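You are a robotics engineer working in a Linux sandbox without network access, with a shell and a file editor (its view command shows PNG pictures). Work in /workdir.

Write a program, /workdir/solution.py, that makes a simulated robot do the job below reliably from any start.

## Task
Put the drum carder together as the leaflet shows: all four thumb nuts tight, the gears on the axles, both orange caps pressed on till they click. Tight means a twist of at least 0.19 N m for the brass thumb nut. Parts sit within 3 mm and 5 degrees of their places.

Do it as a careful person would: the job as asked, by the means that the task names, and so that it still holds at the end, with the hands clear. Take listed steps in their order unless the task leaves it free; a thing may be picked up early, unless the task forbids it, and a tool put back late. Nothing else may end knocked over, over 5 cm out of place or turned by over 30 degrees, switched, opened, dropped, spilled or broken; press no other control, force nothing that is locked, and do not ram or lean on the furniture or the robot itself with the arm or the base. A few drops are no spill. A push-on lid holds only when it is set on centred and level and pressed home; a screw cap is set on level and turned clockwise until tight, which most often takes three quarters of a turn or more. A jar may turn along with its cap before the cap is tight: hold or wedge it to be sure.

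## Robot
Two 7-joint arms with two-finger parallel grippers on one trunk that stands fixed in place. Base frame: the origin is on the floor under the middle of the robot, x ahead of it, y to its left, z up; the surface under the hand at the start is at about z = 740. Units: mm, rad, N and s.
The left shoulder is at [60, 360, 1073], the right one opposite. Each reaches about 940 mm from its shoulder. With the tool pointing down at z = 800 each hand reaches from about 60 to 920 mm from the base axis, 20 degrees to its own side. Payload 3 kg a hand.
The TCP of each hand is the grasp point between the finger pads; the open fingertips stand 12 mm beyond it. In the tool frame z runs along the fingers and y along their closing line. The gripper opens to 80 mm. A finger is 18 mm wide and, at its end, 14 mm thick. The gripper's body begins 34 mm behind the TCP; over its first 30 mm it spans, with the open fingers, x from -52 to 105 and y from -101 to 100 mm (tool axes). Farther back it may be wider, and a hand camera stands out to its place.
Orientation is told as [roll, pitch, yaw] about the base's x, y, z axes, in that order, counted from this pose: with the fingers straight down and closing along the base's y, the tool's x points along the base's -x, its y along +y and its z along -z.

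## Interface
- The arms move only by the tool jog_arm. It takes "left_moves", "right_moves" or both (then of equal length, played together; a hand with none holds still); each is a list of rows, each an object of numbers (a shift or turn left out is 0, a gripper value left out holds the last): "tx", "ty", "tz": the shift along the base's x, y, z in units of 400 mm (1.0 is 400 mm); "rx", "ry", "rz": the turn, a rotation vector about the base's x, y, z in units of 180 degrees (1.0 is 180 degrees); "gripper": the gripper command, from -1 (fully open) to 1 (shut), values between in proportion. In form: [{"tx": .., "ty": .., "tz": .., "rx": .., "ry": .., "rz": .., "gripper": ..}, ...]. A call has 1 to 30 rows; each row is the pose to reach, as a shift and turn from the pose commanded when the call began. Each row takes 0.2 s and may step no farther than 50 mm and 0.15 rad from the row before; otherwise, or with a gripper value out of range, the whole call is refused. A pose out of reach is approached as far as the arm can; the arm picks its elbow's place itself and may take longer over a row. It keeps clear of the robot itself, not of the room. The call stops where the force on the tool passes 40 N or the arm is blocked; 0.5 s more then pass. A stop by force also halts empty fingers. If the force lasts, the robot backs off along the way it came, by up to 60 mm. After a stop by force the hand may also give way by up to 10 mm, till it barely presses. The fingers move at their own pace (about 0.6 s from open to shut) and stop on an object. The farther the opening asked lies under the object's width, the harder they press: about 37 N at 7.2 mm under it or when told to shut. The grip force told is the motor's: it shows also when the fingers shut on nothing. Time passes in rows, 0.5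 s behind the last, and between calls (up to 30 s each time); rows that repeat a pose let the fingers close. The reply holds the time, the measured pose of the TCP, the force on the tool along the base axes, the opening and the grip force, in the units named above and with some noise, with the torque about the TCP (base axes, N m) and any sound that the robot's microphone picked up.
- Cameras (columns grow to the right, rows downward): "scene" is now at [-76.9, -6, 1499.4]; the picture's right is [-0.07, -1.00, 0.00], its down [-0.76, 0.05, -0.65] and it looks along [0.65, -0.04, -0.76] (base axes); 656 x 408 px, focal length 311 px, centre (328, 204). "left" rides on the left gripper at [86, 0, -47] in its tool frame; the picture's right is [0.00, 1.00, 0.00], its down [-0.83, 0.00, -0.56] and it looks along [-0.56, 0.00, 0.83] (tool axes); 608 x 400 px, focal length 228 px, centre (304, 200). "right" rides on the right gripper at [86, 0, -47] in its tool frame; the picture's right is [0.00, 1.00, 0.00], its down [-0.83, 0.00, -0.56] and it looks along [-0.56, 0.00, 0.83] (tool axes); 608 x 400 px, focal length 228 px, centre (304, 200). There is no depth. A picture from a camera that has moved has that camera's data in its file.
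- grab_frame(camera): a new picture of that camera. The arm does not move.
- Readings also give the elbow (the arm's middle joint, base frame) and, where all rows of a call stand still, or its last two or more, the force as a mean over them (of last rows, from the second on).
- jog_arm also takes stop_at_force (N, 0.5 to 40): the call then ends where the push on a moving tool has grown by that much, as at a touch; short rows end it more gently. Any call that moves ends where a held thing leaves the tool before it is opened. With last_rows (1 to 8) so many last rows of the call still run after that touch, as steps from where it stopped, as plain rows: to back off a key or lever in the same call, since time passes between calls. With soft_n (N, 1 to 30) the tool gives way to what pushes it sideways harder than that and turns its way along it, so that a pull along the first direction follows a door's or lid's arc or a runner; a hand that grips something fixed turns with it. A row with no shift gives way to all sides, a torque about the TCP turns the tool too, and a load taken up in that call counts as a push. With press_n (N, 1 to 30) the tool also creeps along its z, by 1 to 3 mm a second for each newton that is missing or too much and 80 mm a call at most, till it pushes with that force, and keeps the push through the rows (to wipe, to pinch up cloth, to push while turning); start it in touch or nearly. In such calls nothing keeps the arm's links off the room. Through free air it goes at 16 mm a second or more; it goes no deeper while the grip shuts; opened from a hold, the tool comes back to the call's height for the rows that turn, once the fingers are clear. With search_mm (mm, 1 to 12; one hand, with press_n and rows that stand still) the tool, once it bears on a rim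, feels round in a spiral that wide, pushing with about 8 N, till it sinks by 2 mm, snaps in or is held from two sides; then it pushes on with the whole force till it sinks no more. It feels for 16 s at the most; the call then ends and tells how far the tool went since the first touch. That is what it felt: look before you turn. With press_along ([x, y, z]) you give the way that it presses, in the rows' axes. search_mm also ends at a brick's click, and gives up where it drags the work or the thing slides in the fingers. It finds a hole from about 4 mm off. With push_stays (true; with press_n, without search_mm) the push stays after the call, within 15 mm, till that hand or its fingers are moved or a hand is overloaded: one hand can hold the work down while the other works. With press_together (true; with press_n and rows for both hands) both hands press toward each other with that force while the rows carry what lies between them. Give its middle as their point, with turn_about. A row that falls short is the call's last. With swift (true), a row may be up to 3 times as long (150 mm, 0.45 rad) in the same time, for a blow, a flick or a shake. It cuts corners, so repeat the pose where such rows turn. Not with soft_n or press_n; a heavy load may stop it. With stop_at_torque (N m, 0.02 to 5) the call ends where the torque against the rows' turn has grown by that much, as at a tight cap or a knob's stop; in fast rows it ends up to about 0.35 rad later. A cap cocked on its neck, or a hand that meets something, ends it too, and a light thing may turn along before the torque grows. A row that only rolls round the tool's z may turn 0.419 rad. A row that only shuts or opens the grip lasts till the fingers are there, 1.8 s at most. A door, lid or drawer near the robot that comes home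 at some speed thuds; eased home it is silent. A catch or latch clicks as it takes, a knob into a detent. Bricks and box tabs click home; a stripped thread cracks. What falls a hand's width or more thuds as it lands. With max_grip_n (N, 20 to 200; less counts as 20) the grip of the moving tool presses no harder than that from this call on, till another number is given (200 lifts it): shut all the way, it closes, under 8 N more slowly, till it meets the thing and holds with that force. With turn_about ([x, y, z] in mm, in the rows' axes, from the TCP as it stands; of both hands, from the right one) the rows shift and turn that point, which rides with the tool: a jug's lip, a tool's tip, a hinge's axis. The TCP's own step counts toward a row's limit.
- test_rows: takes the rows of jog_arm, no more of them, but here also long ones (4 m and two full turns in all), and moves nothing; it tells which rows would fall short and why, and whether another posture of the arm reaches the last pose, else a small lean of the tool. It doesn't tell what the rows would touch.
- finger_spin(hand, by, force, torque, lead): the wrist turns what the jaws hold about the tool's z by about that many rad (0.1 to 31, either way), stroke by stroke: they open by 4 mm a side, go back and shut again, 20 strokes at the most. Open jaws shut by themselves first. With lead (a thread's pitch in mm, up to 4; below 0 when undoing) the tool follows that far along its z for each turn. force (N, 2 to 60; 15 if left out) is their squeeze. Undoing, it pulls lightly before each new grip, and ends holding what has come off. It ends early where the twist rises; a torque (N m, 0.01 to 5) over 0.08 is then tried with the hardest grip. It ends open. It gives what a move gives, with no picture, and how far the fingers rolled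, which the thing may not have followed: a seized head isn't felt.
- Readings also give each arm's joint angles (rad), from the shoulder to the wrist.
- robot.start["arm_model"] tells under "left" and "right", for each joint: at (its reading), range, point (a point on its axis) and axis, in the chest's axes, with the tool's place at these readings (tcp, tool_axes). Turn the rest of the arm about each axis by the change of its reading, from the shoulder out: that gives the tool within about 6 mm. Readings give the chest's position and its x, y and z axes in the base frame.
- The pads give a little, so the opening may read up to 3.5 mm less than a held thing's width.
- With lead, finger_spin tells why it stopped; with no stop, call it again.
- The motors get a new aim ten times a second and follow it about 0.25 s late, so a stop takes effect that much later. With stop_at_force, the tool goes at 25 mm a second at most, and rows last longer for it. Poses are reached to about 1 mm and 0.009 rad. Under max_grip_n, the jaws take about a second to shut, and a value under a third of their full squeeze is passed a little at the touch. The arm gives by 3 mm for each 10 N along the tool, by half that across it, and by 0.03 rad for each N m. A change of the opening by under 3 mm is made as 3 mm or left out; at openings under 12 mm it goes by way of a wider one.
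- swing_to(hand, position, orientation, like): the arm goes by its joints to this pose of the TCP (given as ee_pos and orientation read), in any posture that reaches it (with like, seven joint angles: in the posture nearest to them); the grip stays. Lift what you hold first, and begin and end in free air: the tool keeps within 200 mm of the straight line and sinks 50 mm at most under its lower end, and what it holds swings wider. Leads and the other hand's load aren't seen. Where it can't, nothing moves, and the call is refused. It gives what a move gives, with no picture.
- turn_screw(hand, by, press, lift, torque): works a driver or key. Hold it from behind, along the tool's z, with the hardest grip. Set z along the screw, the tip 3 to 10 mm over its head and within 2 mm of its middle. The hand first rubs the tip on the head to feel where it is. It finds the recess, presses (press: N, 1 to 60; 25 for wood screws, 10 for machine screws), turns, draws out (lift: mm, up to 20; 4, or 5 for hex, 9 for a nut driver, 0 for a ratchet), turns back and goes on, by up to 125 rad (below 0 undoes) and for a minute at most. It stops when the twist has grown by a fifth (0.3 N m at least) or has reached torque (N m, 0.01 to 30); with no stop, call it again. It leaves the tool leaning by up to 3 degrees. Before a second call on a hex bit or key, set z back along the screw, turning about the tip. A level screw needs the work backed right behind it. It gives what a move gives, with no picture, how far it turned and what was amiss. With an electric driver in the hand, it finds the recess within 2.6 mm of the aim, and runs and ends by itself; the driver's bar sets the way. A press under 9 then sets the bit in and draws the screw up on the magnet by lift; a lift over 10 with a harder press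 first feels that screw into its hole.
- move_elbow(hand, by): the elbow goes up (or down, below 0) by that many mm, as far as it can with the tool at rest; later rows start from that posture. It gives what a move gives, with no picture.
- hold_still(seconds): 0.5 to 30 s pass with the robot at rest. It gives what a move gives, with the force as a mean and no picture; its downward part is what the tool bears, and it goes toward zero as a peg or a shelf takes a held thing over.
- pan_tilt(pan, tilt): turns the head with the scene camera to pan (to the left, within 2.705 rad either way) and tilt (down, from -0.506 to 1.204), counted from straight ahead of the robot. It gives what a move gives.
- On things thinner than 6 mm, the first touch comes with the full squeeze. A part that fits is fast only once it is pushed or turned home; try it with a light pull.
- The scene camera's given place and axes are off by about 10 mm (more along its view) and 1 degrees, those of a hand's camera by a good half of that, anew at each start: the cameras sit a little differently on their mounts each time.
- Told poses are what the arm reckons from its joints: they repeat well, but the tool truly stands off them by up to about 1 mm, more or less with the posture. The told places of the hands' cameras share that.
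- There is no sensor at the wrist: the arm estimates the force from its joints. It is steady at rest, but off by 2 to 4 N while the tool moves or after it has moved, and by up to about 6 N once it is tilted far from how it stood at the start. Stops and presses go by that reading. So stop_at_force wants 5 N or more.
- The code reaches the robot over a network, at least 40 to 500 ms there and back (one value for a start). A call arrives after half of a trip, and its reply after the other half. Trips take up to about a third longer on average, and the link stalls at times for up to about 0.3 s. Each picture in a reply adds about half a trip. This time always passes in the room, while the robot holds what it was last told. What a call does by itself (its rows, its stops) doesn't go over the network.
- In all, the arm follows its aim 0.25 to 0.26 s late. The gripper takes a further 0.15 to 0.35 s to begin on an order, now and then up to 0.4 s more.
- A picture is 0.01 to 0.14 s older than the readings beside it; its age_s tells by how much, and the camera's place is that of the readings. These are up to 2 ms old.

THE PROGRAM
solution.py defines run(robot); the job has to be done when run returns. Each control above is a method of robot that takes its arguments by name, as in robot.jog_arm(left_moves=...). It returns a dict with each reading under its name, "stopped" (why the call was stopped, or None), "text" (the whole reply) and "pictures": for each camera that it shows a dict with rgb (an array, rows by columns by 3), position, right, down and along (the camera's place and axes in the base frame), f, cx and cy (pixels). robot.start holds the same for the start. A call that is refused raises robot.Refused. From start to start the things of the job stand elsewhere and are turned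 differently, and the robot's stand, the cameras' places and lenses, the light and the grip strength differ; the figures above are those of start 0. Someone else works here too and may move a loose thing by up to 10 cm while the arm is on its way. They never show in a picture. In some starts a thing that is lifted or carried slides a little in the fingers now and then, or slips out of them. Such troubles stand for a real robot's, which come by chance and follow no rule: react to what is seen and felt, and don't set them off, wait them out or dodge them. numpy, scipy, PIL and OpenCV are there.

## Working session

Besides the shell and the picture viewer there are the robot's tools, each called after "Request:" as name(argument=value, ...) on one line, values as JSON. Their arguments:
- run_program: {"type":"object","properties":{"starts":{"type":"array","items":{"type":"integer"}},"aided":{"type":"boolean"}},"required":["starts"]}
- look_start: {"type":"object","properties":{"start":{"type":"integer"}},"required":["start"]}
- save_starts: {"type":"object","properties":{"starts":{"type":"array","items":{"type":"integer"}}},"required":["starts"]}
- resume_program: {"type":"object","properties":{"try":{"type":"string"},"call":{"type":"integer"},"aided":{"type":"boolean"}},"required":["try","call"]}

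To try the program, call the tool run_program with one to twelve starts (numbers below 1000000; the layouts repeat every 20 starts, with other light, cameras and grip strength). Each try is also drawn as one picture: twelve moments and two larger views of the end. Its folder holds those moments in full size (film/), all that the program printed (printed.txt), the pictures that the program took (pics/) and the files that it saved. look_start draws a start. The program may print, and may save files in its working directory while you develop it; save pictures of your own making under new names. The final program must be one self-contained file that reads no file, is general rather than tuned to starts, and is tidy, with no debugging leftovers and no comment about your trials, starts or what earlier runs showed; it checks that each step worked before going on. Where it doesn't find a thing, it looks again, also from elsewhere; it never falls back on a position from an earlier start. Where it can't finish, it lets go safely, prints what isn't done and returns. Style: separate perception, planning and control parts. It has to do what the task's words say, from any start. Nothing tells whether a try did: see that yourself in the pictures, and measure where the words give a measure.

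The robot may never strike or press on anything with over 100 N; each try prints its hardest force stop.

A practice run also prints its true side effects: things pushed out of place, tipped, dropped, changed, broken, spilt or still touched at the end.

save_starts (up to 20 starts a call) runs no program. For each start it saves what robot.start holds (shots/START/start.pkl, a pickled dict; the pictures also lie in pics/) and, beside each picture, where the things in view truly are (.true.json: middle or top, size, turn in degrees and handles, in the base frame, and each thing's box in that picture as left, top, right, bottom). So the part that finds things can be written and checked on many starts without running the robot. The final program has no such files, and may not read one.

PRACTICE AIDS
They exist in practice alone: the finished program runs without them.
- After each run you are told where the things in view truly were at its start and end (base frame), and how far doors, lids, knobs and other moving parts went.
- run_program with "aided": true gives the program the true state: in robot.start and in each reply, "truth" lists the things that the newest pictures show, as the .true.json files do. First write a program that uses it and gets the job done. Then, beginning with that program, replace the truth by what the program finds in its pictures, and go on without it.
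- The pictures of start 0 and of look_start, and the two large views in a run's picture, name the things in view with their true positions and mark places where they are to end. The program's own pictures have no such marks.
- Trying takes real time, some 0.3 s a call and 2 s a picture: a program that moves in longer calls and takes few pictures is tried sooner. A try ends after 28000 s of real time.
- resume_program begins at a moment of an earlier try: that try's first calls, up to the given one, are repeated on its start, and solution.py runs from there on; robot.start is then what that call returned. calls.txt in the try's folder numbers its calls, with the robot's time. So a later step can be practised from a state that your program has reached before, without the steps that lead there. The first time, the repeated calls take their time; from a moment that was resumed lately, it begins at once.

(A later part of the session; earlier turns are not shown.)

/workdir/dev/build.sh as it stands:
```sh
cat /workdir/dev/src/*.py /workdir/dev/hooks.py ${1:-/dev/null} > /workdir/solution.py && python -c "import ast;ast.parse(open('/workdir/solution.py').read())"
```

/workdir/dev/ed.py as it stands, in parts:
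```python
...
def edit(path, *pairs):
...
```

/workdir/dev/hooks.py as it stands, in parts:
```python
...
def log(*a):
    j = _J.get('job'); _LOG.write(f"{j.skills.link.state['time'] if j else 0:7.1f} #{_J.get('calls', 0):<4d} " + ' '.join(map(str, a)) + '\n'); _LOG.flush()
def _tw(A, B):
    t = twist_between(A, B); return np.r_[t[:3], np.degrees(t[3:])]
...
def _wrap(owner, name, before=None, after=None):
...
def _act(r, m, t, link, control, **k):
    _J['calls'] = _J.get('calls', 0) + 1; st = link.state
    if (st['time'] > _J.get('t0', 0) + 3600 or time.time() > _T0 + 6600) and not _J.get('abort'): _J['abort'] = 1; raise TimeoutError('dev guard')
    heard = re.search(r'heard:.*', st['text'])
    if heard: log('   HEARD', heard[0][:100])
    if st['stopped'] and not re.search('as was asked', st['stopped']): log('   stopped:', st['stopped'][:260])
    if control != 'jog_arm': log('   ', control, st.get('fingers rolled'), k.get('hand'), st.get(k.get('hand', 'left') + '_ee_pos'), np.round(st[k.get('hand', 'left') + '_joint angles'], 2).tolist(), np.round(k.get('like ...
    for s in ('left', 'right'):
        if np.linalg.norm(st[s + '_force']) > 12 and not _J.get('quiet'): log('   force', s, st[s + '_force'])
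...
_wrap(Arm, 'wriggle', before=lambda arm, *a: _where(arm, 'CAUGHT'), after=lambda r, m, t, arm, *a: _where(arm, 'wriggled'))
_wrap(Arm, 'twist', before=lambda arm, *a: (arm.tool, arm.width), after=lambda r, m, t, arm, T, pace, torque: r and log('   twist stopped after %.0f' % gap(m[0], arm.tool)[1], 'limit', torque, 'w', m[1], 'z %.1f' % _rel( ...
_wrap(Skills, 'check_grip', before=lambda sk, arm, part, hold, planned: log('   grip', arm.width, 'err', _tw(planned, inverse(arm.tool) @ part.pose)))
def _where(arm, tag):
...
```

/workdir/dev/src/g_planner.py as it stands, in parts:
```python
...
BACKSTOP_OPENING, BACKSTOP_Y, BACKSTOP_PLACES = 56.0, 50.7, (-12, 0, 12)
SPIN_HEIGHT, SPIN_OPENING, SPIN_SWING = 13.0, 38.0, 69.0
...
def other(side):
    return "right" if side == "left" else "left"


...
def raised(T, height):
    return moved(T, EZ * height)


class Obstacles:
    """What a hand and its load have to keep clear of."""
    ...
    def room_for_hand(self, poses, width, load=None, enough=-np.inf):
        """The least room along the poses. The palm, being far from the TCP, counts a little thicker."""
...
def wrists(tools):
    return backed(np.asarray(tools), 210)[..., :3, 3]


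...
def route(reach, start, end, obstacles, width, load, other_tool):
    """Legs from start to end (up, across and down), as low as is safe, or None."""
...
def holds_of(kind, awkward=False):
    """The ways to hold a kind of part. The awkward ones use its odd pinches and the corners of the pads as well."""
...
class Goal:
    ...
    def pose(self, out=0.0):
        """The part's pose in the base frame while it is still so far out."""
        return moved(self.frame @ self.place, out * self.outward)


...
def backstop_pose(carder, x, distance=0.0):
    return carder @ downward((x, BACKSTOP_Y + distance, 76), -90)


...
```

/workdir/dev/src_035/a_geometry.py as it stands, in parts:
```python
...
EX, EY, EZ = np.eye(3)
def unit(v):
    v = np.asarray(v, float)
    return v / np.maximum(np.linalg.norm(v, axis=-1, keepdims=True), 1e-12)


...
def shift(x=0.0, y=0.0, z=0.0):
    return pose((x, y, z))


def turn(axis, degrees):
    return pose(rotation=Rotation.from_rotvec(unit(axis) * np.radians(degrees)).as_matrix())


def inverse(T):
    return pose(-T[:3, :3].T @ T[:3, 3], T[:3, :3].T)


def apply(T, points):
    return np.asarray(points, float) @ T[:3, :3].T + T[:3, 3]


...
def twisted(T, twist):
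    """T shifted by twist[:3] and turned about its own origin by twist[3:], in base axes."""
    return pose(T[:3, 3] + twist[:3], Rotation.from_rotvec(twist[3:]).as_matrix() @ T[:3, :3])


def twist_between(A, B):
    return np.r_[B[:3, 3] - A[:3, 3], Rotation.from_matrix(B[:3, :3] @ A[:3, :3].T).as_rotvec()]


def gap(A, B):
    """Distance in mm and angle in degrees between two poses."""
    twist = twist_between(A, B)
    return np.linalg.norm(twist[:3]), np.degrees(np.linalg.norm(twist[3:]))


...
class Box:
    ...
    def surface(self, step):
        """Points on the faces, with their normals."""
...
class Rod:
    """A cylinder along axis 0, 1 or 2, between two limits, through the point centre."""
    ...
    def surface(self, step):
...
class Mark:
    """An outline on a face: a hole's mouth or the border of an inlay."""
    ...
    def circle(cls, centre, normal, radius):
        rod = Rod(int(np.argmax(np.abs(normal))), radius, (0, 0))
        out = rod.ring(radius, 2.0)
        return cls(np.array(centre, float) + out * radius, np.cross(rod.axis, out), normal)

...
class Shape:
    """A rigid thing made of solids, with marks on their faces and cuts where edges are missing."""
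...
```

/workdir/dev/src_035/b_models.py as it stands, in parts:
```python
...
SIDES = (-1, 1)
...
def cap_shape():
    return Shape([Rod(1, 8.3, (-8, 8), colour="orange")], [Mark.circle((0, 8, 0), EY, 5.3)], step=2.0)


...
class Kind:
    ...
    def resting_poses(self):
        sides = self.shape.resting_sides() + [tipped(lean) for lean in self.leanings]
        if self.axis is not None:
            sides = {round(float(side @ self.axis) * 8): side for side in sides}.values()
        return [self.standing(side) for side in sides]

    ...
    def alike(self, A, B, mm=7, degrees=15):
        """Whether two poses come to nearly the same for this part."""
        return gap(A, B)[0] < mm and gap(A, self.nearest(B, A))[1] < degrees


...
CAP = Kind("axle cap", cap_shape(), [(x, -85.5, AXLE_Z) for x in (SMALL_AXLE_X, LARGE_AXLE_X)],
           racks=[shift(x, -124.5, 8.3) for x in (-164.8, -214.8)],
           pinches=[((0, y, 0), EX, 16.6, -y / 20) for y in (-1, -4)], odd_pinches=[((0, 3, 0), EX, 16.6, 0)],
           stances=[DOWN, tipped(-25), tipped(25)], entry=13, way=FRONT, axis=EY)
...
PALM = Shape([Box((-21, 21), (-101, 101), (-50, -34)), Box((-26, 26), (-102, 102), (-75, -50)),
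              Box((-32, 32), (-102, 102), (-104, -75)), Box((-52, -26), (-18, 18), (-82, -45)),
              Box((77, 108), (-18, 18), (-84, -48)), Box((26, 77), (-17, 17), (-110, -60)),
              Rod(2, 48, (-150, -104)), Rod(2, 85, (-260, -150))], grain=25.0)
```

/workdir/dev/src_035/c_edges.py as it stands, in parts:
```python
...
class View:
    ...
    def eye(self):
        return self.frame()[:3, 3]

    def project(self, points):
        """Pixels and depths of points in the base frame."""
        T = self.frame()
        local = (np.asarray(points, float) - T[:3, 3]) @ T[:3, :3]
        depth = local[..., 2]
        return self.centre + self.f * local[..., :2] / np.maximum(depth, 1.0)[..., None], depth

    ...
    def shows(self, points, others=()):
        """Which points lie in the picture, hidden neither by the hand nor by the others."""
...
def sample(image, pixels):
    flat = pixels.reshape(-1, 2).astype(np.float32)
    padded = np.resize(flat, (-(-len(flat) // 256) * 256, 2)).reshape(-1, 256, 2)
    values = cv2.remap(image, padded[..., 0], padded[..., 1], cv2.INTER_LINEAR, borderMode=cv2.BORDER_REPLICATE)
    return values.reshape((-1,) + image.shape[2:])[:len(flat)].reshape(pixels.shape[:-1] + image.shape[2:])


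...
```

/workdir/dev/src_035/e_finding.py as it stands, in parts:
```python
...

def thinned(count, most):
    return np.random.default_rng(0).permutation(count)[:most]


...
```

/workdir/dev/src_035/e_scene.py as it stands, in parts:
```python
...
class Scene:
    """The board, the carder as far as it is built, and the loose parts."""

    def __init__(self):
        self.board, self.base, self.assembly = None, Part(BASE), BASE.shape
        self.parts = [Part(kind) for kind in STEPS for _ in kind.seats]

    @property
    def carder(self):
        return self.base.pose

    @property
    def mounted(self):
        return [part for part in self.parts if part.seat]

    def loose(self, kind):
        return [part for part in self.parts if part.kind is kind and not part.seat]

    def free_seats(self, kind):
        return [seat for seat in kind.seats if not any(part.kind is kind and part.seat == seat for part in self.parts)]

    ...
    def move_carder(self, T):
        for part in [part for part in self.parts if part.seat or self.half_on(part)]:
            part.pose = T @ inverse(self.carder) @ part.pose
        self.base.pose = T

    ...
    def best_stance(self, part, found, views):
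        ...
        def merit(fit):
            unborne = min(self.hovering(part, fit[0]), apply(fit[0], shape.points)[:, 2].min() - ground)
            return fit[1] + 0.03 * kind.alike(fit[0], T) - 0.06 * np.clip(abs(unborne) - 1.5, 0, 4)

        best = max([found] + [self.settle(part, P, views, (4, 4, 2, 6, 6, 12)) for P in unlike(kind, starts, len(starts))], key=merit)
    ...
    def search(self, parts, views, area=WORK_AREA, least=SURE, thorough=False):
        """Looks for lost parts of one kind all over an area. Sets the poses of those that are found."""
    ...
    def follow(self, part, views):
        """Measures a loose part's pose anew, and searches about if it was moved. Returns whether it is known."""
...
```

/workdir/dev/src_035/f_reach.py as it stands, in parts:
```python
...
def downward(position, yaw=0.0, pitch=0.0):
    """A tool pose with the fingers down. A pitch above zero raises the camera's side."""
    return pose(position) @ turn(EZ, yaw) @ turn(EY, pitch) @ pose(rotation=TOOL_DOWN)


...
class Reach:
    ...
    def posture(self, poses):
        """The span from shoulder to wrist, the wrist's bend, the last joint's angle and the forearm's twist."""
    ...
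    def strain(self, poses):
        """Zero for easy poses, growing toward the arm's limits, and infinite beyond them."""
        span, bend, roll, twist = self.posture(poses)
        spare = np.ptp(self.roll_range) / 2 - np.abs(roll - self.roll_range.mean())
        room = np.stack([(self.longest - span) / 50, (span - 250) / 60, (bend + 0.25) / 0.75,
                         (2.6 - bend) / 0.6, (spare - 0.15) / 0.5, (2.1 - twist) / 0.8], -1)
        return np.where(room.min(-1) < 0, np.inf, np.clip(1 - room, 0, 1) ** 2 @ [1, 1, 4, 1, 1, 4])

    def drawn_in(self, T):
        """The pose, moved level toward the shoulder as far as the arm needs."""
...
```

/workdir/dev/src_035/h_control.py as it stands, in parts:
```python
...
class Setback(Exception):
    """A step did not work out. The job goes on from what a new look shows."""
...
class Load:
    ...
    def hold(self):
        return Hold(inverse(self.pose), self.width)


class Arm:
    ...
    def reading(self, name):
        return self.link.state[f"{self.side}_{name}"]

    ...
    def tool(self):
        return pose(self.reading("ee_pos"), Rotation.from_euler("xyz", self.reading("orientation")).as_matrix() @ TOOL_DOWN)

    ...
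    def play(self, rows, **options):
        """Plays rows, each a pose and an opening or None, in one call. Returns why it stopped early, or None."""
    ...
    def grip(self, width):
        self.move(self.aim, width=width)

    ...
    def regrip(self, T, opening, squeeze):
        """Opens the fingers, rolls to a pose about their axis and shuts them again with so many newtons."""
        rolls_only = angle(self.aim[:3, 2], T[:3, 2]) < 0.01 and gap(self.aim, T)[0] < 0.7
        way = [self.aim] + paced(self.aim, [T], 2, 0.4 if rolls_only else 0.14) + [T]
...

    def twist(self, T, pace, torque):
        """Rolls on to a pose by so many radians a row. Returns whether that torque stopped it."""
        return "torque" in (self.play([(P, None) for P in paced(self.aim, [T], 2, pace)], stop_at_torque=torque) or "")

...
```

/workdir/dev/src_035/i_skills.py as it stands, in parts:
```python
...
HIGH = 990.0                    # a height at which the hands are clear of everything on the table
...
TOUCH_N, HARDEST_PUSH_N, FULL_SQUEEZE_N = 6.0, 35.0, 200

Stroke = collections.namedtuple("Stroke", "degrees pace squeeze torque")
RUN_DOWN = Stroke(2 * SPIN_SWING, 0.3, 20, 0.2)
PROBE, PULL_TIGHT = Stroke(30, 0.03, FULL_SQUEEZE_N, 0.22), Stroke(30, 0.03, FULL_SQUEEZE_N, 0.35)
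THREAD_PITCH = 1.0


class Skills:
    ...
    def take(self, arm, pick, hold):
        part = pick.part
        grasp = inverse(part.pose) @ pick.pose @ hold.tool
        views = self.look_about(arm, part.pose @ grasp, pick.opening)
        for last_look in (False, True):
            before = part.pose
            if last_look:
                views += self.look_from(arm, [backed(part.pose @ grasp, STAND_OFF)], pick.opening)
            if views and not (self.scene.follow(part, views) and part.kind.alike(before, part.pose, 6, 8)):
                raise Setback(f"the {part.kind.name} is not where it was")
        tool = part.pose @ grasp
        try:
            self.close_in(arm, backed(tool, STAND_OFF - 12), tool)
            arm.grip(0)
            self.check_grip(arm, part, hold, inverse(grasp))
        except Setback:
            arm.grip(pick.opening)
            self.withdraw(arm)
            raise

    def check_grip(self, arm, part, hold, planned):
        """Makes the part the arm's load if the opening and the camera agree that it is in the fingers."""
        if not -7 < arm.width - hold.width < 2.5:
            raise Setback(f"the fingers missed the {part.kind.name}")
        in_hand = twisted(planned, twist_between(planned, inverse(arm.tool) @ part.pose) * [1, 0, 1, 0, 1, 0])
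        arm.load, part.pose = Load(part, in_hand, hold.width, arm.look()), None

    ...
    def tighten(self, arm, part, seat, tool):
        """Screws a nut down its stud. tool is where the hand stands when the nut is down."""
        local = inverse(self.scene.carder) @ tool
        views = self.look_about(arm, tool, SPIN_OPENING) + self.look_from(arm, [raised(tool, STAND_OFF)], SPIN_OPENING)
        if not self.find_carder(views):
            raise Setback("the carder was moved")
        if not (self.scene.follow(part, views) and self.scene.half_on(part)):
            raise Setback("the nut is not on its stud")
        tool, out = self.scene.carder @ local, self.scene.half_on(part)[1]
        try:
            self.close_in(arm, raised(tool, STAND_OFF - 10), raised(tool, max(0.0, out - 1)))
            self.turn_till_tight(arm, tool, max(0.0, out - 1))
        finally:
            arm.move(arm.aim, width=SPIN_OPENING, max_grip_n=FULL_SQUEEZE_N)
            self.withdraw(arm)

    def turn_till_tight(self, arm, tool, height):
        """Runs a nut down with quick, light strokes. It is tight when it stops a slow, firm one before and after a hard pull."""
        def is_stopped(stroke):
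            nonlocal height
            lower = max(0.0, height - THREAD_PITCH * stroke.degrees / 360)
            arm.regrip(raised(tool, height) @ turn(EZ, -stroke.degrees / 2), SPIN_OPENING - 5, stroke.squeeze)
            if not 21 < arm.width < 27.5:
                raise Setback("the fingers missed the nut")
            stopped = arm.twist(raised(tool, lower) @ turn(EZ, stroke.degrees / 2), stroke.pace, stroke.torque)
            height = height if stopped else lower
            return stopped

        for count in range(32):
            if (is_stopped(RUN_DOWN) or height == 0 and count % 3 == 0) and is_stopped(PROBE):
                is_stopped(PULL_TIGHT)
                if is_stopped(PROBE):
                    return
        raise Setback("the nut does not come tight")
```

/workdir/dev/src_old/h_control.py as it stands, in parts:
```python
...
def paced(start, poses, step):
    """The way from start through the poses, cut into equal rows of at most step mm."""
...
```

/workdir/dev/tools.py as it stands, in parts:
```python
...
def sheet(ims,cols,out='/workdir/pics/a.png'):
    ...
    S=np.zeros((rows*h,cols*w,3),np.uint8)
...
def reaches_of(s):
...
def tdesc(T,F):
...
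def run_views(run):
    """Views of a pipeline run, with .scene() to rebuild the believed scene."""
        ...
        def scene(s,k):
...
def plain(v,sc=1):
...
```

```bash
cd /workdir/dev; cat > /tmp/e1.py <<'E'
exec(open('/workdir/dev/ed.py').read())
edit('src/b_models.py', '''    return Shape([Rod(1, 8.3, (-8, 8), colour="orange")], [Mark.circle((0, 8, 0), EY, 5.3)], step=2.0)''',
'''    return Shape([Rod(1, 8.3, (-6.8, 8), colour="orange", ends=(1,)), Rod(1, 7.2, (-8, -6.8), colour="orange", ends=(-1,))],
                 [Mark.circle((0, 8, 0), EY, 5.2)], step=2.0)''')
edit('src/e_finding.py', '''def thinned(count, most):''', '''def bore_match(T, views):
    """From -1 to 1: how well the pictures bear out that a cap at this pose is dark at its open end and not at the other."""
    points, normals = CAP.shape.solids[0].surface(3.0)
    barrel, normals = apply(T, points[normals[:, 1] == 0]), normals[normals[:, 1] == 0] @ T[:3, :3].T
    disc, votes = Mark.circle((0, 0, 0), EY, 2.2).offsets, []
    for view, side in itertools.product(views, SIDES):
        end, lit = apply(T, disc + side * 8 * EY), (unit(view.eye - barrel) * normals).sum(1) > 0.4
        if unit(view.eye - end.mean(0)) @ T[:3, 1] * side > 0.3 and lit.any() and view.shows(end).all():
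            red = [np.median(sample(view.rgb, view.project(P)[0])[:, 0]) + 1 for P in (end, barrel[lit])]
            votes.append(side * np.clip((0.36 - red[0] / red[1]) / 0.12, -1, 1))
    return np.mean(votes) if votes else 0.0


def thinned(count, most):''')
edit('src/e_scene.py', '''            return fit[1] + 0.03 * kind.alike(fit[0], T) - 0.06 * np.clip(abs(unborne) - 1.5, 0, 4)
''', '''            right_way_round = 0.2 * bore_match(fit[0], views) + 0.06 * kind.alike(fit[0], T) if kind is CAP else 0
            return fit[1] + right_way_round + 0.03 * kind.alike(fit[0], T) - 0.06 * np.clip(abs(unborne) - 1.5, 0, 4)
''')
edit('src/i_skills.py', '''self.check_grip(arm, part, hold, inverse(grasp))''', '''self.check_grip(arm, part, hold, tool)''',
'''    def check_grip(self, arm, part, hold, planned):
        """Makes the part the arm's load if the opening and the camera agree that it is in the fingers."""''',
'''    def check_grip(self, arm, part, hold, tool):
        """Makes the part the arm's load if the opening shows that it is in the fingers. tool is where they were to be."""''',
'''        in_hand = twisted(planned, twist_between(planned, inverse(arm.tool) @ part.pose) * [1, 0, 1, 0, 1, 0])
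''', '''        planned = inverse(hold.tool)
        in_hand = twisted(planned, twist_between(planned, inverse(arm.tool) @ tool @ planned) * [1, 0, 1, 0, 1, 0])
''',
('Stroke = collections.namedtuple', 'THREAD_PITCH = 1.0\n'), '''Stroke = collections.namedtuple("Stroke", "degrees pace squeeze")
RUN_DOWN = Stroke(2 * SPIN_SWING, 0.3, 20)
PULLS = [Stroke(degrees, 0.05, FULL_SQUEEZE_N) for degrees in (44, 36, 28)]
THREAD_PITCH, STRONGEST_TWIST, FREE_NUT_TWIST = 1.0, 0.75, 0.07
''')
s=open('src/i_skills.py').read()
i=s.index('    def turn_till_tight')
s=s[:i]+'''    def stroke(self, arm, tool, stroke):
        """Takes a new hold on a nut and turns it on by one stroke."""
        arm.regrip(tool @ turn(EZ, -stroke.degrees / 2), SPIN_OPENING - 5, stroke.squeeze)
        if not 21 < arm.width < 27.5:
            raise Setback("the fingers missed the nut")
        sunk = raised(tool, -THREAD_PITCH * stroke.degrees / 360)
        arm.twist(sunk @ turn(EZ, stroke.degrees / 2), stroke.pace, STRONGEST_TWIST)

    def pull_tight(self, arm, tool):
        """Turns a nut with the hardest grip. Returns whether it withstands that, so that the fingers slide on it.

        The arm's reading is only true at rest, so what counts is the twist that lets up when the fingers open."""
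        twists = []
        for stroke in PULLS:
            self.stroke(arm, tool, stroke)
            wound_up = arm.torque
            arm.grip(SPIN_OPENING - 5)
            twists.append((arm.torque - wound_up) @ tool[:3, 2])
        return np.mean(twists) > FREE_NUT_TWIST

    def turn_till_tight(self, arm, tool, out):
        """Runs a nut down with quick, light strokes, by a little more than it stands out, and then pulls it tight."""
        advance = THREAD_PITCH * RUN_DOWN.degrees / 360
        for _ in range(4):
            for left in np.arange(max(out, 0) + THREAD_PITCH / 2, 0, -advance):
                self.stroke(arm, raised(tool, max(0.0, left - 1.5)), RUN_DOWN)
            if self.pull_tight(arm, tool):
                return
            out = THREAD_PITCH / 2
        raise Setback("the nut does not come tight")
'''
s=s.replace("self.turn_till_tight(arm, tool, max(0.0, out - 1))","self.turn_till_tight(arm, tool, out)")
open('src/i_skills.py','w').write(s)
edit('src/h_control.py', '''    @property
    def burden(self):''', '''    @property
    def torque(self):
        return np.array(self.reading("torque"), float)

    @property
    def burden(self):''',
'''        """Rolls on to a pose by so many radians a row. Returns whether that torque stopped it."""
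        return "torque" in (self.play([(P, None) for P in paced(self.aim, [T], 2, pace)], stop_at_torque=torque) or "")''',
'''        """Rolls on to a pose by so many radians a row, unless that takes more than the torque."""
        self.play([(P, None) for P in paced(self.aim, [T], 2, pace)], stop_at_torque=torque)''')
s=open('hooks.py').read()
s=s.replace("""before=lambda sk, arm, part, hold, planned: log('   grip', arm.width, 'err', _tw(planned, inverse(arm.tool) @ part.pose))""","""before=lambda sk, arm, part, hold, tool: log('   grip', arm.width, 'err', _tw(np.eye(4), inverse(arm.tool) @ tool))""")
i=s.index("_wrap(Arm, 'twist'"); j=s.index('\n',i)
s=s[:i]+"""_wrap(Arm, 'twist', before=lambda arm, *a: (arm.tool, arm.width), after=lambda r, m, t, arm, T, pace, torque: (_J.update(turns=_J.get('turns', 0) + gap(m[0], arm.tool)[1] / 360, wound=pace < 0.1 and (arm.torque, m[1], arm.width, arm.reading('grasp_force')))))
def _opened(r, m, t, arm, width):
    if _J.get('wound'): log('   pull d %.2f' % ((arm.torque - _J['wound'][0]) @ arm.tool[:3, 2]), 'turns %.2f' % _J['turns'], *_J['wound'][1:]); _J['wound'] = None
_wrap(Arm, 'grip', after=_opened)
_wrap(Skills, 'turn_till_tight', before=lambda *a: _J.update(turns=0))"""+s[j:]
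s=s.replace("if st['stopped'] and not re.search('as was asked', st['stopped']): log('   stopped:', st['stopped'][:260])","if st['stopped'] and not re.search('as was asked|it sank', st['stopped']): log('   stopped:', st['stopped'][:110])")
open('hooks.py','w').write(s)
E
python3 /tmp/e1.py; cat ed.py | head -20; sed -n '/^Stroke/,/^class Skills/p' src/i_skills.py; grep -n "^SIDES" src/*.py
cat > /tmp/r.py <<'E'
exec(open('/workdir/dev/tools.py').read())
V=run_views('035_start402'); R=reaches_of(2)
for call in (1375,1385,1431,1441,1496,1509):
    k=max(i for i,d in enumerate(V.data) if d['call']<=call); sc=V.scene(k); left=V[k].tool
    print(call,k,V.data[k]['side'],tdesc(left,sc.carder), np.round(sc.carder[:3,3]))
    for x in (-12,0,12):
        above=[R['right'].drawn_in(raised(backstop_pose(sc.carder,x,25),65)), raised(backstop_pose(sc.carder,x,7),50)]
        print('  ',x,[(round(float(np.linalg.norm(wrists(T)-wrists(left)))), round(float(R['right'].strain(T)),1), round(float(Obstacles(sc).room_for_hand([T],56)))) for T in above+[backstop_pose(sc.carder,x)]],
          route(R['right'],R['right'].drawn_in(raised(above[0],HIGH-above[0][2,3])),above[0],Obstacles(sc),80,None,left) is not None, route(R['right'],above[0],above[1],Obstacles(sc),56,None,left) is not None)
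E
cd ..; OMP_NUM_THREADS=1 python3 /tmp/r.py;  W=150 sh dev/lg.sh 035_start402 1 2000 | awk '$1>2325 && $1<2400' | cut -c1-170
```

```text
import sys
def edit(path, *pairs):
    s=open('/workdir/dev/'+path).read()
    for a,b in zip(pairs[::2],pairs[1::2]):
        if isinstance(a,tuple):   # (start, end): replace from start up to (not including) end
            assert s.count(a[0])==1,('start',s.count(a[0]),a[0]); i=s.index(a[0]); j=len(s) if a[1] is None else s.index(a[1],i+1); s=s[:i]+b+s[j:]
        else:
            assert s.count(a)==1,(s.count(a),a); s=s.replace(a,b)
    open('/workdir/dev/'+path,'w').write(s)
Stroke = collections.namedtuple("Stroke", "degrees pace squeeze")
RUN_DOWN = Stroke(2 * SPIN_SWING, 0.3, 20)
PULLS = [Stroke(degrees, 0.05, FULL_SQUEEZE_N) for degrees in (44, 36, 28)]
THREAD_PITCH, STRONGEST_TWIST, FREE_NUT_TWIST = 1.0, 0.75, 0.07
THREAD_PITCH = 1.0


class Skills:
src/b_models.py:10:SIDES = (-1, 1)
1375 346 left [  21 -118   64] y85 l[26 19] [ 626. -122.  767.]
   -12 [(318, 0.0, -4), (297, 0.0, 4), (279, 0.0, -15)] False True
   0 [(314, 0.0, -4), (293, 0.0, 4), (275, 0.0, -15)] False True
   12 [(311, 0.0, -4), (290, 0.0, 4), (271, 0.0, -15)] False True
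1385 349 left [  21 -117   65] y85 l[26 19] [ 626. -122.  767.]
   -12 [(317, 0.0, -4), (296, 0.0, 4), (278, 0.0, -15)] False True
   0 [(314, 0.0, -4), (293, 0.0, 4), (274, 0.0, -15)] False True
   12 [(311, 0.0, -4), (289, 0.0, 4), (271, 0.0, -15)] False True
1431 362 left [  19 -118   64] y-93 l[30  9] [ 626. -122.  767.]
   -12 [(324, 0.0, -3), (303, 0.0, 5), (284, 0.0, -14)] False True
   0 [(322, 0.0, -3), (301, 0.0, 5), (282, 0.0, -14)] False True
   12 [(321, 0.0, -3), (299, 0.0, 5), (280, 0.0, -14)] False True
1441 365 left [  18 -118   64] y-90 l[30  0] [ 626. -122.  767.]
   -12 [(319, 0.0, -2), (298, 0.0, 6), (279, 0.0, -13)] False True
   0 [(318, 0.0, -2), (297, 0.0, 6), (278, 0.0, -13)] False True
   12 [(318, 0.0, -2), (296, 0.0, 6), (278, 0.0, -13)] False True
1496 381 left [  13 -117   64] y99 l[ 27 -37] [ 627. -122.  767.]
   -12 [(330, 0.0, -4), (308, 0.0, 4), (285, 0.0, -15)] False True
   0 [(334, 0.0, -4), (312, 0.0, 4), (289, 0.0, -15)] False True
   12 [(338, 0.0, -4), (317, 0.0, 4), (294, 0.0, -15)] False True
1509 384 left [  21 -118   65] y85 l[26 19] [ 627. -122.  767.]
   -12 [(318, 0.0, -4), (297, 0.0, 4), (279, 0.0, -15)] False True
   0 [(315, 0.0, -4), (294, 0.0, 4), (275, 0.0, -15)] False True
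   12 [(312, 0.0, -4), (290, 0.0, 4), (272, 0.0, -15)] False True
 2326.8 #1358 push [6.6 -25.9 -1.9 -1. 0.2 -1.] F [-0.4 -0.6 -1.1]
 2334.0 #1362 swing_to None right [359.7, -394.7, 1120.5] [-0.11, -0.84, -0.0, 2.67, -0.0, 1.31, -0.12] [-0.12, -0.83, 0.0, 2.67, -0.0, 1.31, -0.12]
 2334.0 #1362 placing ('[21 -93 64] y86 l[25 19]', (0.0), (18.0, -85.5, 56.5))
 2335.4 #1363 push [6.8 -26.1 160. -1. 0.3 -1.1] F [-0.8 0.4 0.6]
 2340.3 #1364 swing_to None left [512.3, -50.8, 990.3] [0.84, 0.2, -0.02, 2.1, -0.77, 0.73, 0.95] [0.82, 0.2, 0.0, 2.1, -0.77, 0.73, 0.95]
 2341.5 #1365 push [-43.9 -27.1 79.9 -0.4 60.2 0.1] F [-0.7 -0.1 -0.6]
 2342.8 #1367 push [46.5 -27. 79.7 -0.4 60.2 0.1] F [-1.7 1.2 -1.2]
 2342.8 #1368 placing ('[21 -93 64] y86 l[25 19]', (0.0), (18.0, -85.5, 56.5))
 2346.5 #1369 push [53. -10.6 80.6 -1. 60. 2.] F [-0.6 1.3 -0.1]
 2347.8 #1371 push [-37.7 -13.8 81.1 -1. 60. 2.] F [-2.1 1.4 -0.2]
 2349.5 #1373 push [7.6 -12.9 -0.8 -1. 60. 2.] F [-0.3 -0.1 0.3]
 2349.5 #1374 axle shift -0.7
 2354.0 #1375 swing_to None right [701.9, -133.8, 990.2] [0.31, 0.48, 0.03, 1.62, -0.02, 1.05, -2.47] [0.34, 0.48, 0.0, 1.62, -0.0, 1.05, -2.48]
 2354.0 #1375 !! SETBACK in travel : the right hand has no safe way
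 2361.3 #1378 swing_to None right [359.7, -394.9, 1120.2] [-0.12, -0.83, -0.0, 2.67, 0.0, 1.31, -0.12] [-0.12, -0.83, 0.0, 2.67, -0.0, 1.31, -0.12]
 2361.3 #1378 placing ('[21 -93 64] y86 l[25 19]', (0.0), (18.0, -85.5, 56.5))
 2362.8 #1379 push [46.5 -24.3 81.4 0.1 -0. 0.] F [-2.2 -0.8 -1.6]
 2364.1 #1381 push [-43.7 -24.8 81. 0.1 -0. 0.] F [-0.7 -0.6 -0.8]
 2365.9 #1383 push [1.2 -24.6 0.5 0.1 -0. 0.] F [-1.1 1.1 0.3]
 2365.9 #1384 axle shift -0.7
 2370.4 #1385 swing_to None right [701.5, -134.1, 990.4] [0.3, 0.48, 0.05, 1.61, -0.03, 1.06, -2.46] [0.34, 0.48, 0.0, 1.61, -0.0, 1.05, -2.48]
 2370.4 #1385 !! SETBACK in travel : the right hand has no safe way
 2377.5 #1388 swing_to None right [359.5, -394.9, 1120.2] [-0.11, -0.84, -0.0, 2.67, -0.0, 1.31, -0.11] [-0.12, -0.83, 0.0, 2.67, -0.0, 1.31, -0.12]
 2377.5 #1388 placing ('[-110 -245 16] y-45 l[-18 -18]', (0.0), None)
 2379.3 #1389 push [1. -25. 48.3 0.1 0. -0.] F [-1.5 0.3 -1.8]
 2383.7 #1390 push [-126. -171.3 48.9 -23.8 -9.6 -133.1] F [-0.5 -0.8 -2.1]
 2384.8 #1391 push [-125.8 -171.9 -10.7 -23.8 -9.5 -133.1] F [0.1 -1.4 0.2]
 2386.3 #1393 push [-125.2 -170.8 158.7 -23.8 -9.5 -133.] F [1.5 -0.8 -0.1]
 2388.7 #1394 swing_to None left [382.7, 145.7, 990.0] [0.44, -0.22, 0.0, 2.51, 0.38, 1.15, -2.44] [0.44, -0.22, 0.0, 2.51, 0.37, 1.15, -2.44]
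 2390.3 #1395 push [-189. -236. -10.8 -23.7 -9.8 -133.1] F [-0.8 -0.2 1.]
 2391.7 #1397 push [-157.6 -203.5 -45.8 -23.7 -9.8 -133.1] F [-1.4 -0.7 0.4]
 2392.8 #1399 push [-0. -0.1 18.1 -0. -0. -0.] F [-1.2 -0.9 0.8]
 2393.8 #1400 push [0.4 0.2 15.2 -0. -0. -0.] F [-1.3 -0.5 0.9]
 2394.8 #1401 push [0. -0. 11.5 -0.1 -0.1 -0.] F [-1.1 -0.2 -0.5]
 2394.8 #1401 lined up [0. -0. 11.5 -0.1 -0.1 -0.] F [-1.1 -0.2 -0.5]
 2396.5 #1402 push [0.1 0.5 0.1 -0. -0. -0.] F [-0.9 0.3 1.6]
 2396.5 #1402 letting go [0.1 0.5 0.1 -0. -0. -0.] F [-0.9 0.3 1.6]
```

```bash
cd /workdir; sed -i '/^THREAD_PITCH = 1.0$/d' dev/src/i_skills.py; cat > /tmp/cm.py <<'E'
import re,glob,numpy as np
for f in sorted(glob.glob('runs/0[23]*/log.txt')):
    L=open(f).read().split('\n'); last=''
    for l in L:
        if '==' in l: last=l.split('==')[1]
        m=re.search(r'carder True \[(.*?)\]',l)
        if m:
            v=np.array(m[1].split(),float)
            if np.hypot(*v[:2])>7 or abs(v[3])>4: print(f[5:17],l.split()[0],last,v)
E
python3 /tmp/cm.py; cat > /tmp/r.py <<'E'
exec(open('/workdir/dev/tools.py').read())
for run,lay in (('035_start402',2),('035_start407',7),('035_start416',16)):
    V=run_views(run); R=reaches_of(lay); k=[i for i,d in enumerate(V.data) if d['load'] and d['load'][0]=='axle cap'][0]
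    sc=V.scene(k); C=sc.carder; print(run,(inverse(sc.board)@C)[:3,3])
    for back in (0,15,30,50,70,90):
        sc.move_carder(C@shift(y=back)); o=Obstacles(sc)
        print(back,[(yaw,round(float(o.room_for_hand([sc.carder@downward((0,BACKSTOP_Y+d,76+h),yaw)],56)),1),round(float(R['right'].strain(sc.carder@downward((0,BACKSTOP_Y+d,76+h),yaw))),1)) for yaw in (-90,90) for d,h in ((0,0),(7,50),(25,65))])
print([(s.centre,s.half) for s in PALM.solids if hasattr(s,'half')])
E
OMP_NUM_THREADS=1 python3 /tmp/r.py; grep -n "LEAFLET" dev/src/b_models.py
```

```text
027_start203 385.8  large drum [-8.5  2.  -0.3  2.3]
034_start308 1011.6  thumb nut [ 5.9 -8.4 -0.4 -3.4]
034_start311 2244.3  thumb nut [22.9 -9.  -0.4 -7.7]
034_start318 2776.1  thumb nut [10.5 -9.   0.1 -4.8]
034_start318 3042.2  thumb nut [15.4 -3.9  0.1 -3.9]
035_start400 228.5  side wall [ -5.1 -10.4   0.    2.7]
035_start402 1872.4  axle cap [ 3.6 13.7  0.6  0.5]
035_start402 1948.5  axle cap [ 3.7 10.1  0.8  0.3]
035_start402 2083.7  axle cap [ 2.9  9.4  0.4 -0.5]
035_start402 2342.8  axle cap [ 3.1 14.2  0.6  1.8]
035_start407 1986.1  axle cap [-6.7 12.5 -0.1 -3.5]
035_start407 1991.3  axle cap [ 9.6 -3.6  0.2  4. ]
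035_start417 1771.4  thumb nut [ 25.  -16.   -0.1 -13.1]
035_start402 [25.59 -2.1  19.83]
0 [(-90, 0.7, 0.0), (-90, 26.7, 0.0), (-90, 27.5, 0.0), (90, 0.7, 0.0), (90, 26.7, 0.0), (90, 27.5, 0.0)]
15 [(-90, 0.7, 0.0), (-90, 26.5, 0.0), (-90, 18.4, 0.0), (90, 0.7, 0.0), (90, 26.7, 0.0), (90, 27.5, 0.0)]
30 [(-90, -5.5, 0.0), (-90, 13.5, 0.0), (-90, 5.4, 0.0), (90, 0.7, 0.0), (90, 26.7, 0.0), (90, 27.5, 0.0)]
50 [(-90, -22.8, 0.0), (-90, -3.8, 0.0), (-90, -11.9, 0.0), (90, 0.7, 0.0), (90, 26.7, 0.0), (90, 27.5, 0.0)]
70 [(-90, -40.1, 0.0), (-90, -21.1, 0.0), (-90, -29.2, 0.0), (90, 0.7, 0.0), (90, 25.8, 0.0), (90, 17.8, 0.0)]
90 [(-90, -41.6, 0.0), (-90, -38.4, 0.0), (-90, -39.1, 0.0), (90, -10.5, 0.0), (90, 8.5, 0.0), (90, 0.5, 0.0)]
035_start407 [22.9   2.99 20.33]
0 [(-90, 0.7, 0.0), (-90, 26.7, 0.0), (-90, 27.5, 0.0), (90, 0.7, 0.0), (90, 26.7, 0.0), (90, 27.5, 0.0)]
15 [(-90, 0.7, 0.0), (-90, 22.6, 0.0), (-90, 14.6, 0.0), (90, 0.7, 0.0), (90, 26.7, 0.0), (90, 27.5, 0.0)]
30 [(-90, -9.4, 0.0), (-90, 9.6, 0.0), (-90, 1.6, 0.0), (90, 0.7, 0.0), (90, 26.7, 0.0), (90, 27.5, 0.0)]
50 [(-90, -26.7, 0.0), (-90, -7.7, 0.0), (-90, -15.7, 0.1), (90, 0.7, 0.0), (90, 26.7, 0.0), (90, 27.5, 0.1)]
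70 [(-90, -41.4, 0.0), (-90, -25.0, 0.1), (-90, -33.0, 0.4), (90, 0.7, 0.0), (90, 22.0, 0.1), (90, 13.9, 0.4)]
90 [(-90, -42.2, 0.3), (-90, -42.2, 0.4), (-90, -36.9, 0.9), (90, -14.4, 0.3), (90, 4.7, 0.4), (90, -3.4, 0.9)]
035_start416 [17.73 -5.58 20.49]
0 [(-90, 0.7, 0.0), (-90, 26.7, 0.0), (-90, 27.5, 0.0), (90, 0.7, 0.0), (90, 26.7, 0.0), (90, 27.5, 0.0)]
15 [(-90, 0.7, 0.0), (-90, 26.7, 0.0), (-90, 22.1, 0.0), (90, 0.7, 0.0), (90, 26.7, 0.0), (90, 27.5, 0.0)]
30 [(-90, -2.0, 0.0), (-90, 17.2, 0.0), (-90, 9.2, 0.0), (90, 0.7, 0.0), (90, 26.7, 0.0), (90, 27.5, 0.0)]
50 [(-90, -19.2, 0.0), (-90, -0.1, 0.0), (-90, -8.0, 0.0), (90, 0.7, 0.0), (90, 26.7, 0.0), (90, 27.5, 0.0)]
70 [(-90, -36.5, 0.0), (-90, -17.3, 0.0), (-90, -25.3, 0.0), (90, 0.7, 0.0), (90, 26.7, 0.0), (90, 21.5, 0.0)]
90 [(-90, -42.4, 0.0), (-90, -34.6, 0.0), (-90, -42.5, 0.0), (90, -7.0, 0.0), (90, 12.2, 0.0), (90, 4.2, 0.0)]
[(array([  0.,   0., -42.]), array([ 21., 101.,   8.])), (array([  0. ,   0. , -62.5]), array([ 26. , 102. ,  12.5])), (array([  0. ,   0. , -89.5]), array([ 32. , 102. ,  14.5])), (array([-39. ,   0. , -63.5]), array([13. , 18. , 18.5])), (array([ 92.5,   0. , -66. ]), array([15.5, 18. , 18. ])), (array([ 51.5,   0. , -85. ]), array([25.5, 17. , 25. ])), (array([   0.,    0., -127.]), 23.0), (array([   0.,    0., -205.]), 55.0)]
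90:LEAFLET = Shape([Box((-218, 222), (0, 315), (-80, 0))], grain=600.0)
91:LEAFLET_ON_BOARD = shift(0, 100, 0) @ turn(EX, 60)
```

```bash
cd /workdir; sed -n '816,861p' runs/035_start417/calls.txt | awk '{printf "%s:%s ", $1,$2}'; echo; for p in "034_start311 2244" "034_start318 2776" "034_start318 3042" "034_start308 1011"; do set -- $p; echo "== $p"; awk -v t=$2 '$1>t-75 && $1<t+1' runs/$1/log.txt | grep -v -E "carder True \[ ?-?[012]\.|torque grew" | sed -e 's/  */ /g' | cut -c1-170 | tail -9; done; grep -E "swing_to" runs/035_start417/log.txt | awk '$1>1590 && $1<1860' | cut -c1-150
cat > /tmp/r.py <<'E'
exec(open('/workdir/dev/tools.py').read())
V=run_views('035_start417'); R=reaches_of(17)
sc=V.scene(220)
for k in range(218,227): print(k,V.data[k]['call'],V.data[k]['side'],tdesc(V[k].tool,sc.carder),np.round(V[k].tool[:3,3]),np.round(R['right'].posture(V[k].tool),2))
sheet([plain(V[k]) for k in (220,221,222,223)],2)
E
OMP_NUM_THREADS=1 python3 /tmp/r.py
```

```text
816:1646.8 817:1650.6 818:1650.9 819:1652.7 820:1653.1 821:1654.8 822:1655.1 823:1658.4 824:1661.8 825:1664.4 826:1668.5 827:1671.1 828:1675.1 829:1677.8 830:1682.0 831:1684.6 832:1688.7 833:1691.4 834:1695.6 835:1699.1 836:1703.1 837:1705.7 838:1710.3 839:1712.9 840:1717.2 841:1720.3 842:1724.2 843:1726.8 844:1731.0 845:1734.1 846:1738.1 847:1741.2 848:1745.3 849:1748.8 850:1752.8 851:1755.5 852:1759.9 853:1761.8 854:1763.0 855:1764.4 856:1767.3 857:1767.6 858:1769.5 859:1769.8 860:1771.4 861:1771.8 
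== 034_start311 2244
 2232.1 #1024 !! SETBACK in screw_down : the fingers missed the nut
 2232.1 #1024 == thumb nut
 2232.1 #1024 SCREW (76.0, 34.0, 93)
 2236.8 #1026 swing_to None left [360.0, 395.7, 1120.3] [-0.11, -0.83, -0.01, 2.66, -0.0, 1.31, -0.11] [-0.12, -0.83, 0.0, 2.66, -0.0, 1.31, -0.12]
 2239.7 #1027 swing_to None right [647.3, -123.7, 990.4] [0.36, 0.34, 0.02, 1.83, -0.01, 0.98, 0.45] [0.38, 0.34, 0.0, 1.83, 0.0, 0.98, 0.44]
 2244.3 #1033 carder True [22.9 -9. -0.4 -7.7] s0.80 v 200 
 2244.3 #1033 !! SETBACK in screw_down : the carder was moved
 2244.3 #1033 == thumb nut
 2244.3 #1033 SCREW (76.0, 34.0, 93)
== 034_start318 2776
 2762.5 #1176 stopped: stopped in row 24 (right hand): the held thing left the tool; the commanded pose is now the measured one
 2762.5 #1176 twist stopped after 40 limit 0.35 w 24.9 z 111.8
 2770.7 #1180 !! SETBACK in screw_down : the fingers missed the nut
 2770.7 #1180 == thumb nut
 2770.7 #1180 SCREW (76.0, 34.0, 93)
 2776.1 #1186 carder True [10.5 -9. 0.1 -4.8] s0.79 v 223 
 2776.1 #1186 !! SETBACK in screw_down : the carder was moved
 2776.1 #1186 == thumb nut
 2776.1 #1186 SCREW (76.0, 34.0, 93)
== 034_start318 3042
 3025.7 #1266 twist stopped after 64 limit 0.2 w 24.9 z 112.4
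 3033.0 #1270 !! SETBACK in screw_down : the fingers missed the nut
 3033.0 #1270 == thumb nut
 3033.0 #1270 SCREW (76.0, 34.0, 93)
 3037.3 #1272 swing_to None right [668.8, -206.8, 990.1] [0.22, 0.32, 0.02, 1.86, -0.01, 0.97, -1.93] [0.25, 0.32, 0.0, 1.86, -0.0, 0.96, -1.94]
 3042.2 #1278 carder True [15.4 -3.9 0.1 -3.9] s0.82 v 232 cpu 3
 3042.2 #1278 !! SETBACK in screw_down : the carder was moved
 3042.2 #1278 == thumb nut
 3042.2 #1278 SCREW (76.0, 34.0, 93)
== 034_start308 1011
 1001.4 #568 force right [9.1, -1.6, 8.0]
 1001.4 #568 felt [ 2.4 -6.9 -1.7 1. 0.4 1.2] F [ 9.1 -1.6 8. ]
 1003.3 #569 off by [7. 1.2] right [0.7, 0.14, -0.38, 2.44, 0.26, 0.56, 1.61] [400.0, 0.54, 1.72, 0.11]
 1003.3 #569 !! SETBACK in put_on : the thumb nut has gone beside its seat
 1003.3 #569 placing ('[-76 34 108] y100 l[-5 -1]', np.float64(0.0), (-76.0, 34.0, 93))
 1004.6 #570 off by [7. 1.3] right [0.7, 0.06, -0.4, 2.43, 0.19, 0.64, 1.67] [403.04, 0.62, 1.73, 0.11]
 1011.6 #576 SLID [ 0.3 -0.5 0.2] v 163 168
 1011.6 #576 carder True [ 5.9 -8.4 -0.4 -3.4] s0.79 v 168 
 1011.6 #576 placing ('[-76 34 108] y70 l[-5 2]', np.float64(0.0), (-76.0, 34.0, 93))
 1779.3 #863      swing_to None right [695.8, -220.1, 990.1] [0.22, 0.39, -0.01, 1.75, 0.0, 1.0, -0.8] [0.22, 0.39, 0.0, 1.76, -0.0, 1.0, -0.8]
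 1850.8 #892      swing_to None right [439.6, -218.3, 990.1] [0.35, -0.43, 0.02, 2.85, -1.04, 0.41, -1.57] [0.37, -0.43, 0.0, 2.85, -1.05, 0.42, -1.56
218 818 right [109  66 161] y135 l[0 0] [ 719. -220.  928.] [589.55   0.92  -0.25   0.  ]
219 820 right [ 45   2 161] y135 l[0 0] [ 679. -139.  928.] [572.74   0.89  -0.12   0.  ]
220 822 right [ 76  33 151] y135 l[0 0] [ 699. -179.  918.] [578.61   0.88  -0.18   0.  ]
221 857 right [ 37  55 162] y-120 l[0 0] [ 732. -149.  928.] [620.59   0.99  -1.99   0.  ]
222 859 right [115  10 161] y-120 l[0 0] [ 665. -208.  928.] [539.75   0.83  -2.04   0.  ]
223 861 right [ 76  33 151] y-120 l[0 0] [ 699. -179.  917.] [578.85   0.88  -2.01   0.  ]
224 865 right [117  42 161] y167 l[0 0] [ 695. -220.  928.] [565.23   0.87  -0.8    0.  ]
225 867 right [ 97 -44 161] y167 l[0 0] [ 619. -173.  928.] [504.94   0.78  -0.7    0.  ]
226 869 right [107  -1 151] y167 l[0 0] [ 657. -197.  918.] [533.31   0.8   -0.75   0.  ]
```

```bash
cd /workdir; python3 - <<'E'
s=open('dev/hooks.py').read()
s+='''
def _stroked(r, m, t, sk, arm, tool, stroke):
    d = arm.tool[:3, 3] - tool[:3, 3]
    if np.linalg.norm(d[:2]) > 1.5 or np.linalg.norm(arm.force) > 8 or not 23 < arm.width < 27: log('   STROKE off', d, 'F', arm.force, 'w', arm.width, np.round(arm.reading('joint angles'), 2).tolist())
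_wrap(Skills, 'stroke', after=_stroked)
_wrap(Arm, 'regrip', after=lambda r, m, t, arm, T, *a: not 23 < arm.width < 27 and log('   REGRIP off', arm.tool[:3, 3] - T[:3, 3], 'F', arm.force, 'w', arm.width, np.round(arm.reading('joint angles'), 2).tolist(), arm.link.state['text'][-300:]))
'''
open('dev/hooks.py','w').write(s)
E
cat > /tmp/c.py <<'E'
exec(open('/workdir/dev/tools.py').read())
import time
for run,ks in (('035_start402',(226,227,249,251,253,254,261,264,285,304,318,408)),('035_start407',(245,248)),('035_start404',(288,290)),('035_start416',(291,294))):
    V=run_views(run)
    for k in ks:
        sc=V.scene(k); vs=[V[k-1],V[k]]
        caps=[p for p in sc.parts if p.kind is CAP and not p.seat and p.pose is not None]
        if not caps:
            sc=V.scene(k+1 if k<408 else k); caps=[p for p in sc.parts if p.kind is CAP and not p.seat and p.pose is not None]
        if not caps: continue
        p=min(caps,key=lambda p:np.linalg.norm(p.pose[:3,3]-V[k].tool[:3,3])); b=p.pose; t=time.time()
        ok=sc.follow(p,vs); B=inverse(sc.board)
        print(run[-3:],k,ok,np.round((B@b)[:3,1],2),'->',np.round((B@p.pose)[:3,1],2),np.round((B@p.pose)[:3,3],1),'bore %.2f'%bore_match(p.pose,vs),'%.1fs'%(time.time()-t))
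print([np.round(r[2,:],2) for r in CAP.resting_poses()], len(holds_of(CAP)))
E
OMP_NUM_THREADS=1 python3 /tmp/c.py & OMP_NUM_THREADS=1 timeout 150 python3 dev/plan_test.py 9 2>&1 | tail -22 | cut -c1-150; wait
```

```text
402 226 True [ 0.01  1.   -0.  ] -> [ 0.02  1.   -0.  ] [-214.7 -124.8    8.8] bore 1.00 2.3s
402 227 True [-0.  1. -0.] -> [0.02 1.   0.03] [-165.3 -126.1    9.8] bore 1.00 1.6s
402 249 True [-0.01  0.99  0.16] -> [ 0.02  1.   -0.  ] [-165.2 -126.1    8.6] bore 1.00 1.9s
402 251 True [-0.02  1.   -0.  ] -> [-0.02  1.   -0.  ] [-164.5 -125.5    7.4] bore 1.00 2.3s
402 253 True [ 0.02 -1.    0.01] -> [-0.02  1.   -0.01] [-165.4 -126.6    8.5] bore 1.00 2.4s
402 254 True [ 0.03 -1.   -0.02] -> [-0.02  1.   -0.01] [-165.4 -126.5    8.5] bore 1.00 1.7s
402 261 True [ 0.71 -0.71 -0.  ] -> [-0.71  0.7  -0.01] [-105.5 -251.7    7.9] bore 1.00 2.7s
402 264 True [ 0.7  -0.72 -0.02] -> [-0.71  0.71 -0.02] [-105.4 -249.6    9.4] bore 1.00 1.6s
402 285 True [ 0. -1. -0.] -> [-0.03  1.   -0.  ] [-104.5 -249.     9.1] bore 1.00 2.2s
402 304 True [-0.   -0.91 -0.42] -> [-0.02 -1.   -0.03] [-244.7 -254.     8.9] bore 0.00 2.2s
402 318 True [ 0. -1. -0.] -> [-0.02  1.   -0.  ] [-105.4 -249.5    9. ] bore 1.00 2.1s
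402 408 True [-0.   -0.91 -0.42] -> [-0.02  1.   -0.01] [-104.  -247.7    8.9] bore 1.00 1.8s
407 245 True [0.01 0.99 0.15] -> [-0.01  1.   -0.02] [-214.3 -125.2    8.7] bore 1.00 1.7s
407 248 True [-0.   -1.    0.05] -> [-0.11  0.98 -0.15] [-214.7 -124.9    8. ] bore 1.00 1.7s
404 288 True [ 0.71 -0.71  0.  ] -> [ 0.7  -0.71 -0.  ] [-209.1 -249.3    9.4] bore 1.00 1.8s
404 290 True [ 0.71 -0.7  -0.  ] -> [ 0.72 -0.7   0.04] [-209.4 -249.3    9.4] bore 1.00 2.3s
416 291 True [ 0.   -1.   -0.01] -> [ 0.01 -1.   -0.  ] [-104.  -247.7    7.7] bore 1.00 1.5s
416 294 True [ 0.01 -1.   -0.  ] -> [ 0.06 -1.    0.08] [-105.6 -248.9    9.1] bore 1.00 1.5s
[array([ 0.28,  0.  , -0.96,  7.96]), array([ 0., -1.,  0.,  8.]), array([-0.74,  0.66, -0.11, 10.47]), array([0., 1., 0., 8.])] 864
  small drum   r pick [ 261 -149   33] y-90 l[-5  0] o56 | put [-51   0  59] y-90 l[-5  0] short 0.0 bs None gc 0.0 0.7
  large drum   r pick [232  35  78] y180 l[0 0] o66 | put [18  0 84] y180 l[0 0] short 0.0 bs None gc 0.0 0.1
  bearing rail l pick [-176  -45   25] y90 l[10  0] o23 | put [-37 -34  80] y0 l[  0 -10] short 12.0 bs None gc 0.0 2.1
  relay bearing rail r tilt 0 pick [-136  -91   23] y-90 l[40  0] o30 | put [-176  -91   23] y-90 l[40  0] 12.9
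  bearing rail r pick [-176  -46   25] y-90 l[15  0] o23 | put [-38  34  80] y-180 l[  0 -15] short 12.0 bs None gc 0.0 1.2
  drum guard   l pick [-186 -163   18] y-90 l[0 0] o30 | put [-76  36  87] y-90 l[0 0] short 4.0 bs None gc 0.0 1.7
  brush bar    r pick [-118 -235   18] y-90 l[0 0] o30 | put [ 76 -36  87] y-90 l[0 0] short 4.0 bs None gc 0.0 1.5
  thumb nut    r pick [  -8 -259   15] y-179 l[ 0 -5] o41 | put [-76 -35 108] y-100 l[ 5 -1] short 0.0 bs None gc 0.0 0.6
     spin ('left', '[-76 -34 106] y-0 l[0 0]')
  thumb nut    l pick [-245 -219   15] y90 l[-5  0] o41 | put [ 76 -35 108] y-100 l[ 5 -1] short 0.0 bs None gc 0.0 0.1
     spin ('right', '[ 76 -34 106] y150 l[0 0]')
  relay thumb nut    r tilt 41 pick [ -52 -286   11] y-90 l[26  0] o41 | put [-243 -160   15] y170 l[ 3 15] 6.1
  thumb nut    l pick [-245 -160   15] y-70 l[-5 -2] o41 | put [-76  33 108] y80 l[ 5 -1] short 0.0 bs None gc 0.0 0.1
     spin ('right', '[-76  34 106] y135 l[0 0]')
  relay thumb nut    l tilt 44 pick [-121 -281   14] y90 l[-6  0] o41 | put [-249 -155   15] y130 l[-38 -32] 6.0
  thumb nut    r pick [-244 -160   15] y170 l[ 2 10] o41 | put [ 76  33 108] y80 l[10 -2] short 0.0 bs None gc 0.0 0.1
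     spin ('right', '[ 76  34 106] y135 l[0 0]')
  crank gear   r pick [ 172 -200   55] y-93 l[30 11] o63 | put [ 17 -60  59] y-87 l[ 30 -11] short 0.0 bs None gc 0.2 15.7
  white gear   l pick [  71 -198   89] y-0 l[0 0] o26 | put [-51 -59  94] y-0 l[0 0] short 0.0 bs None gc 0.0 0.1
     home ('left', '[-51 -59  94] y0 l[0 0]')
  axle cap     l pick [-165 -131   17] y90 l[15  0] o33 | put [-55 -92  64] y94 l[ 16 -29] short 0.0 bs 0 gc 0.0 1.0
  axle cap     l pick [-215 -132   16] y90 l[25  0] o33 | put [ 21 -93  64] y86 l[25 19] short 0.0 bs -12 gc 0.0 0.3
```

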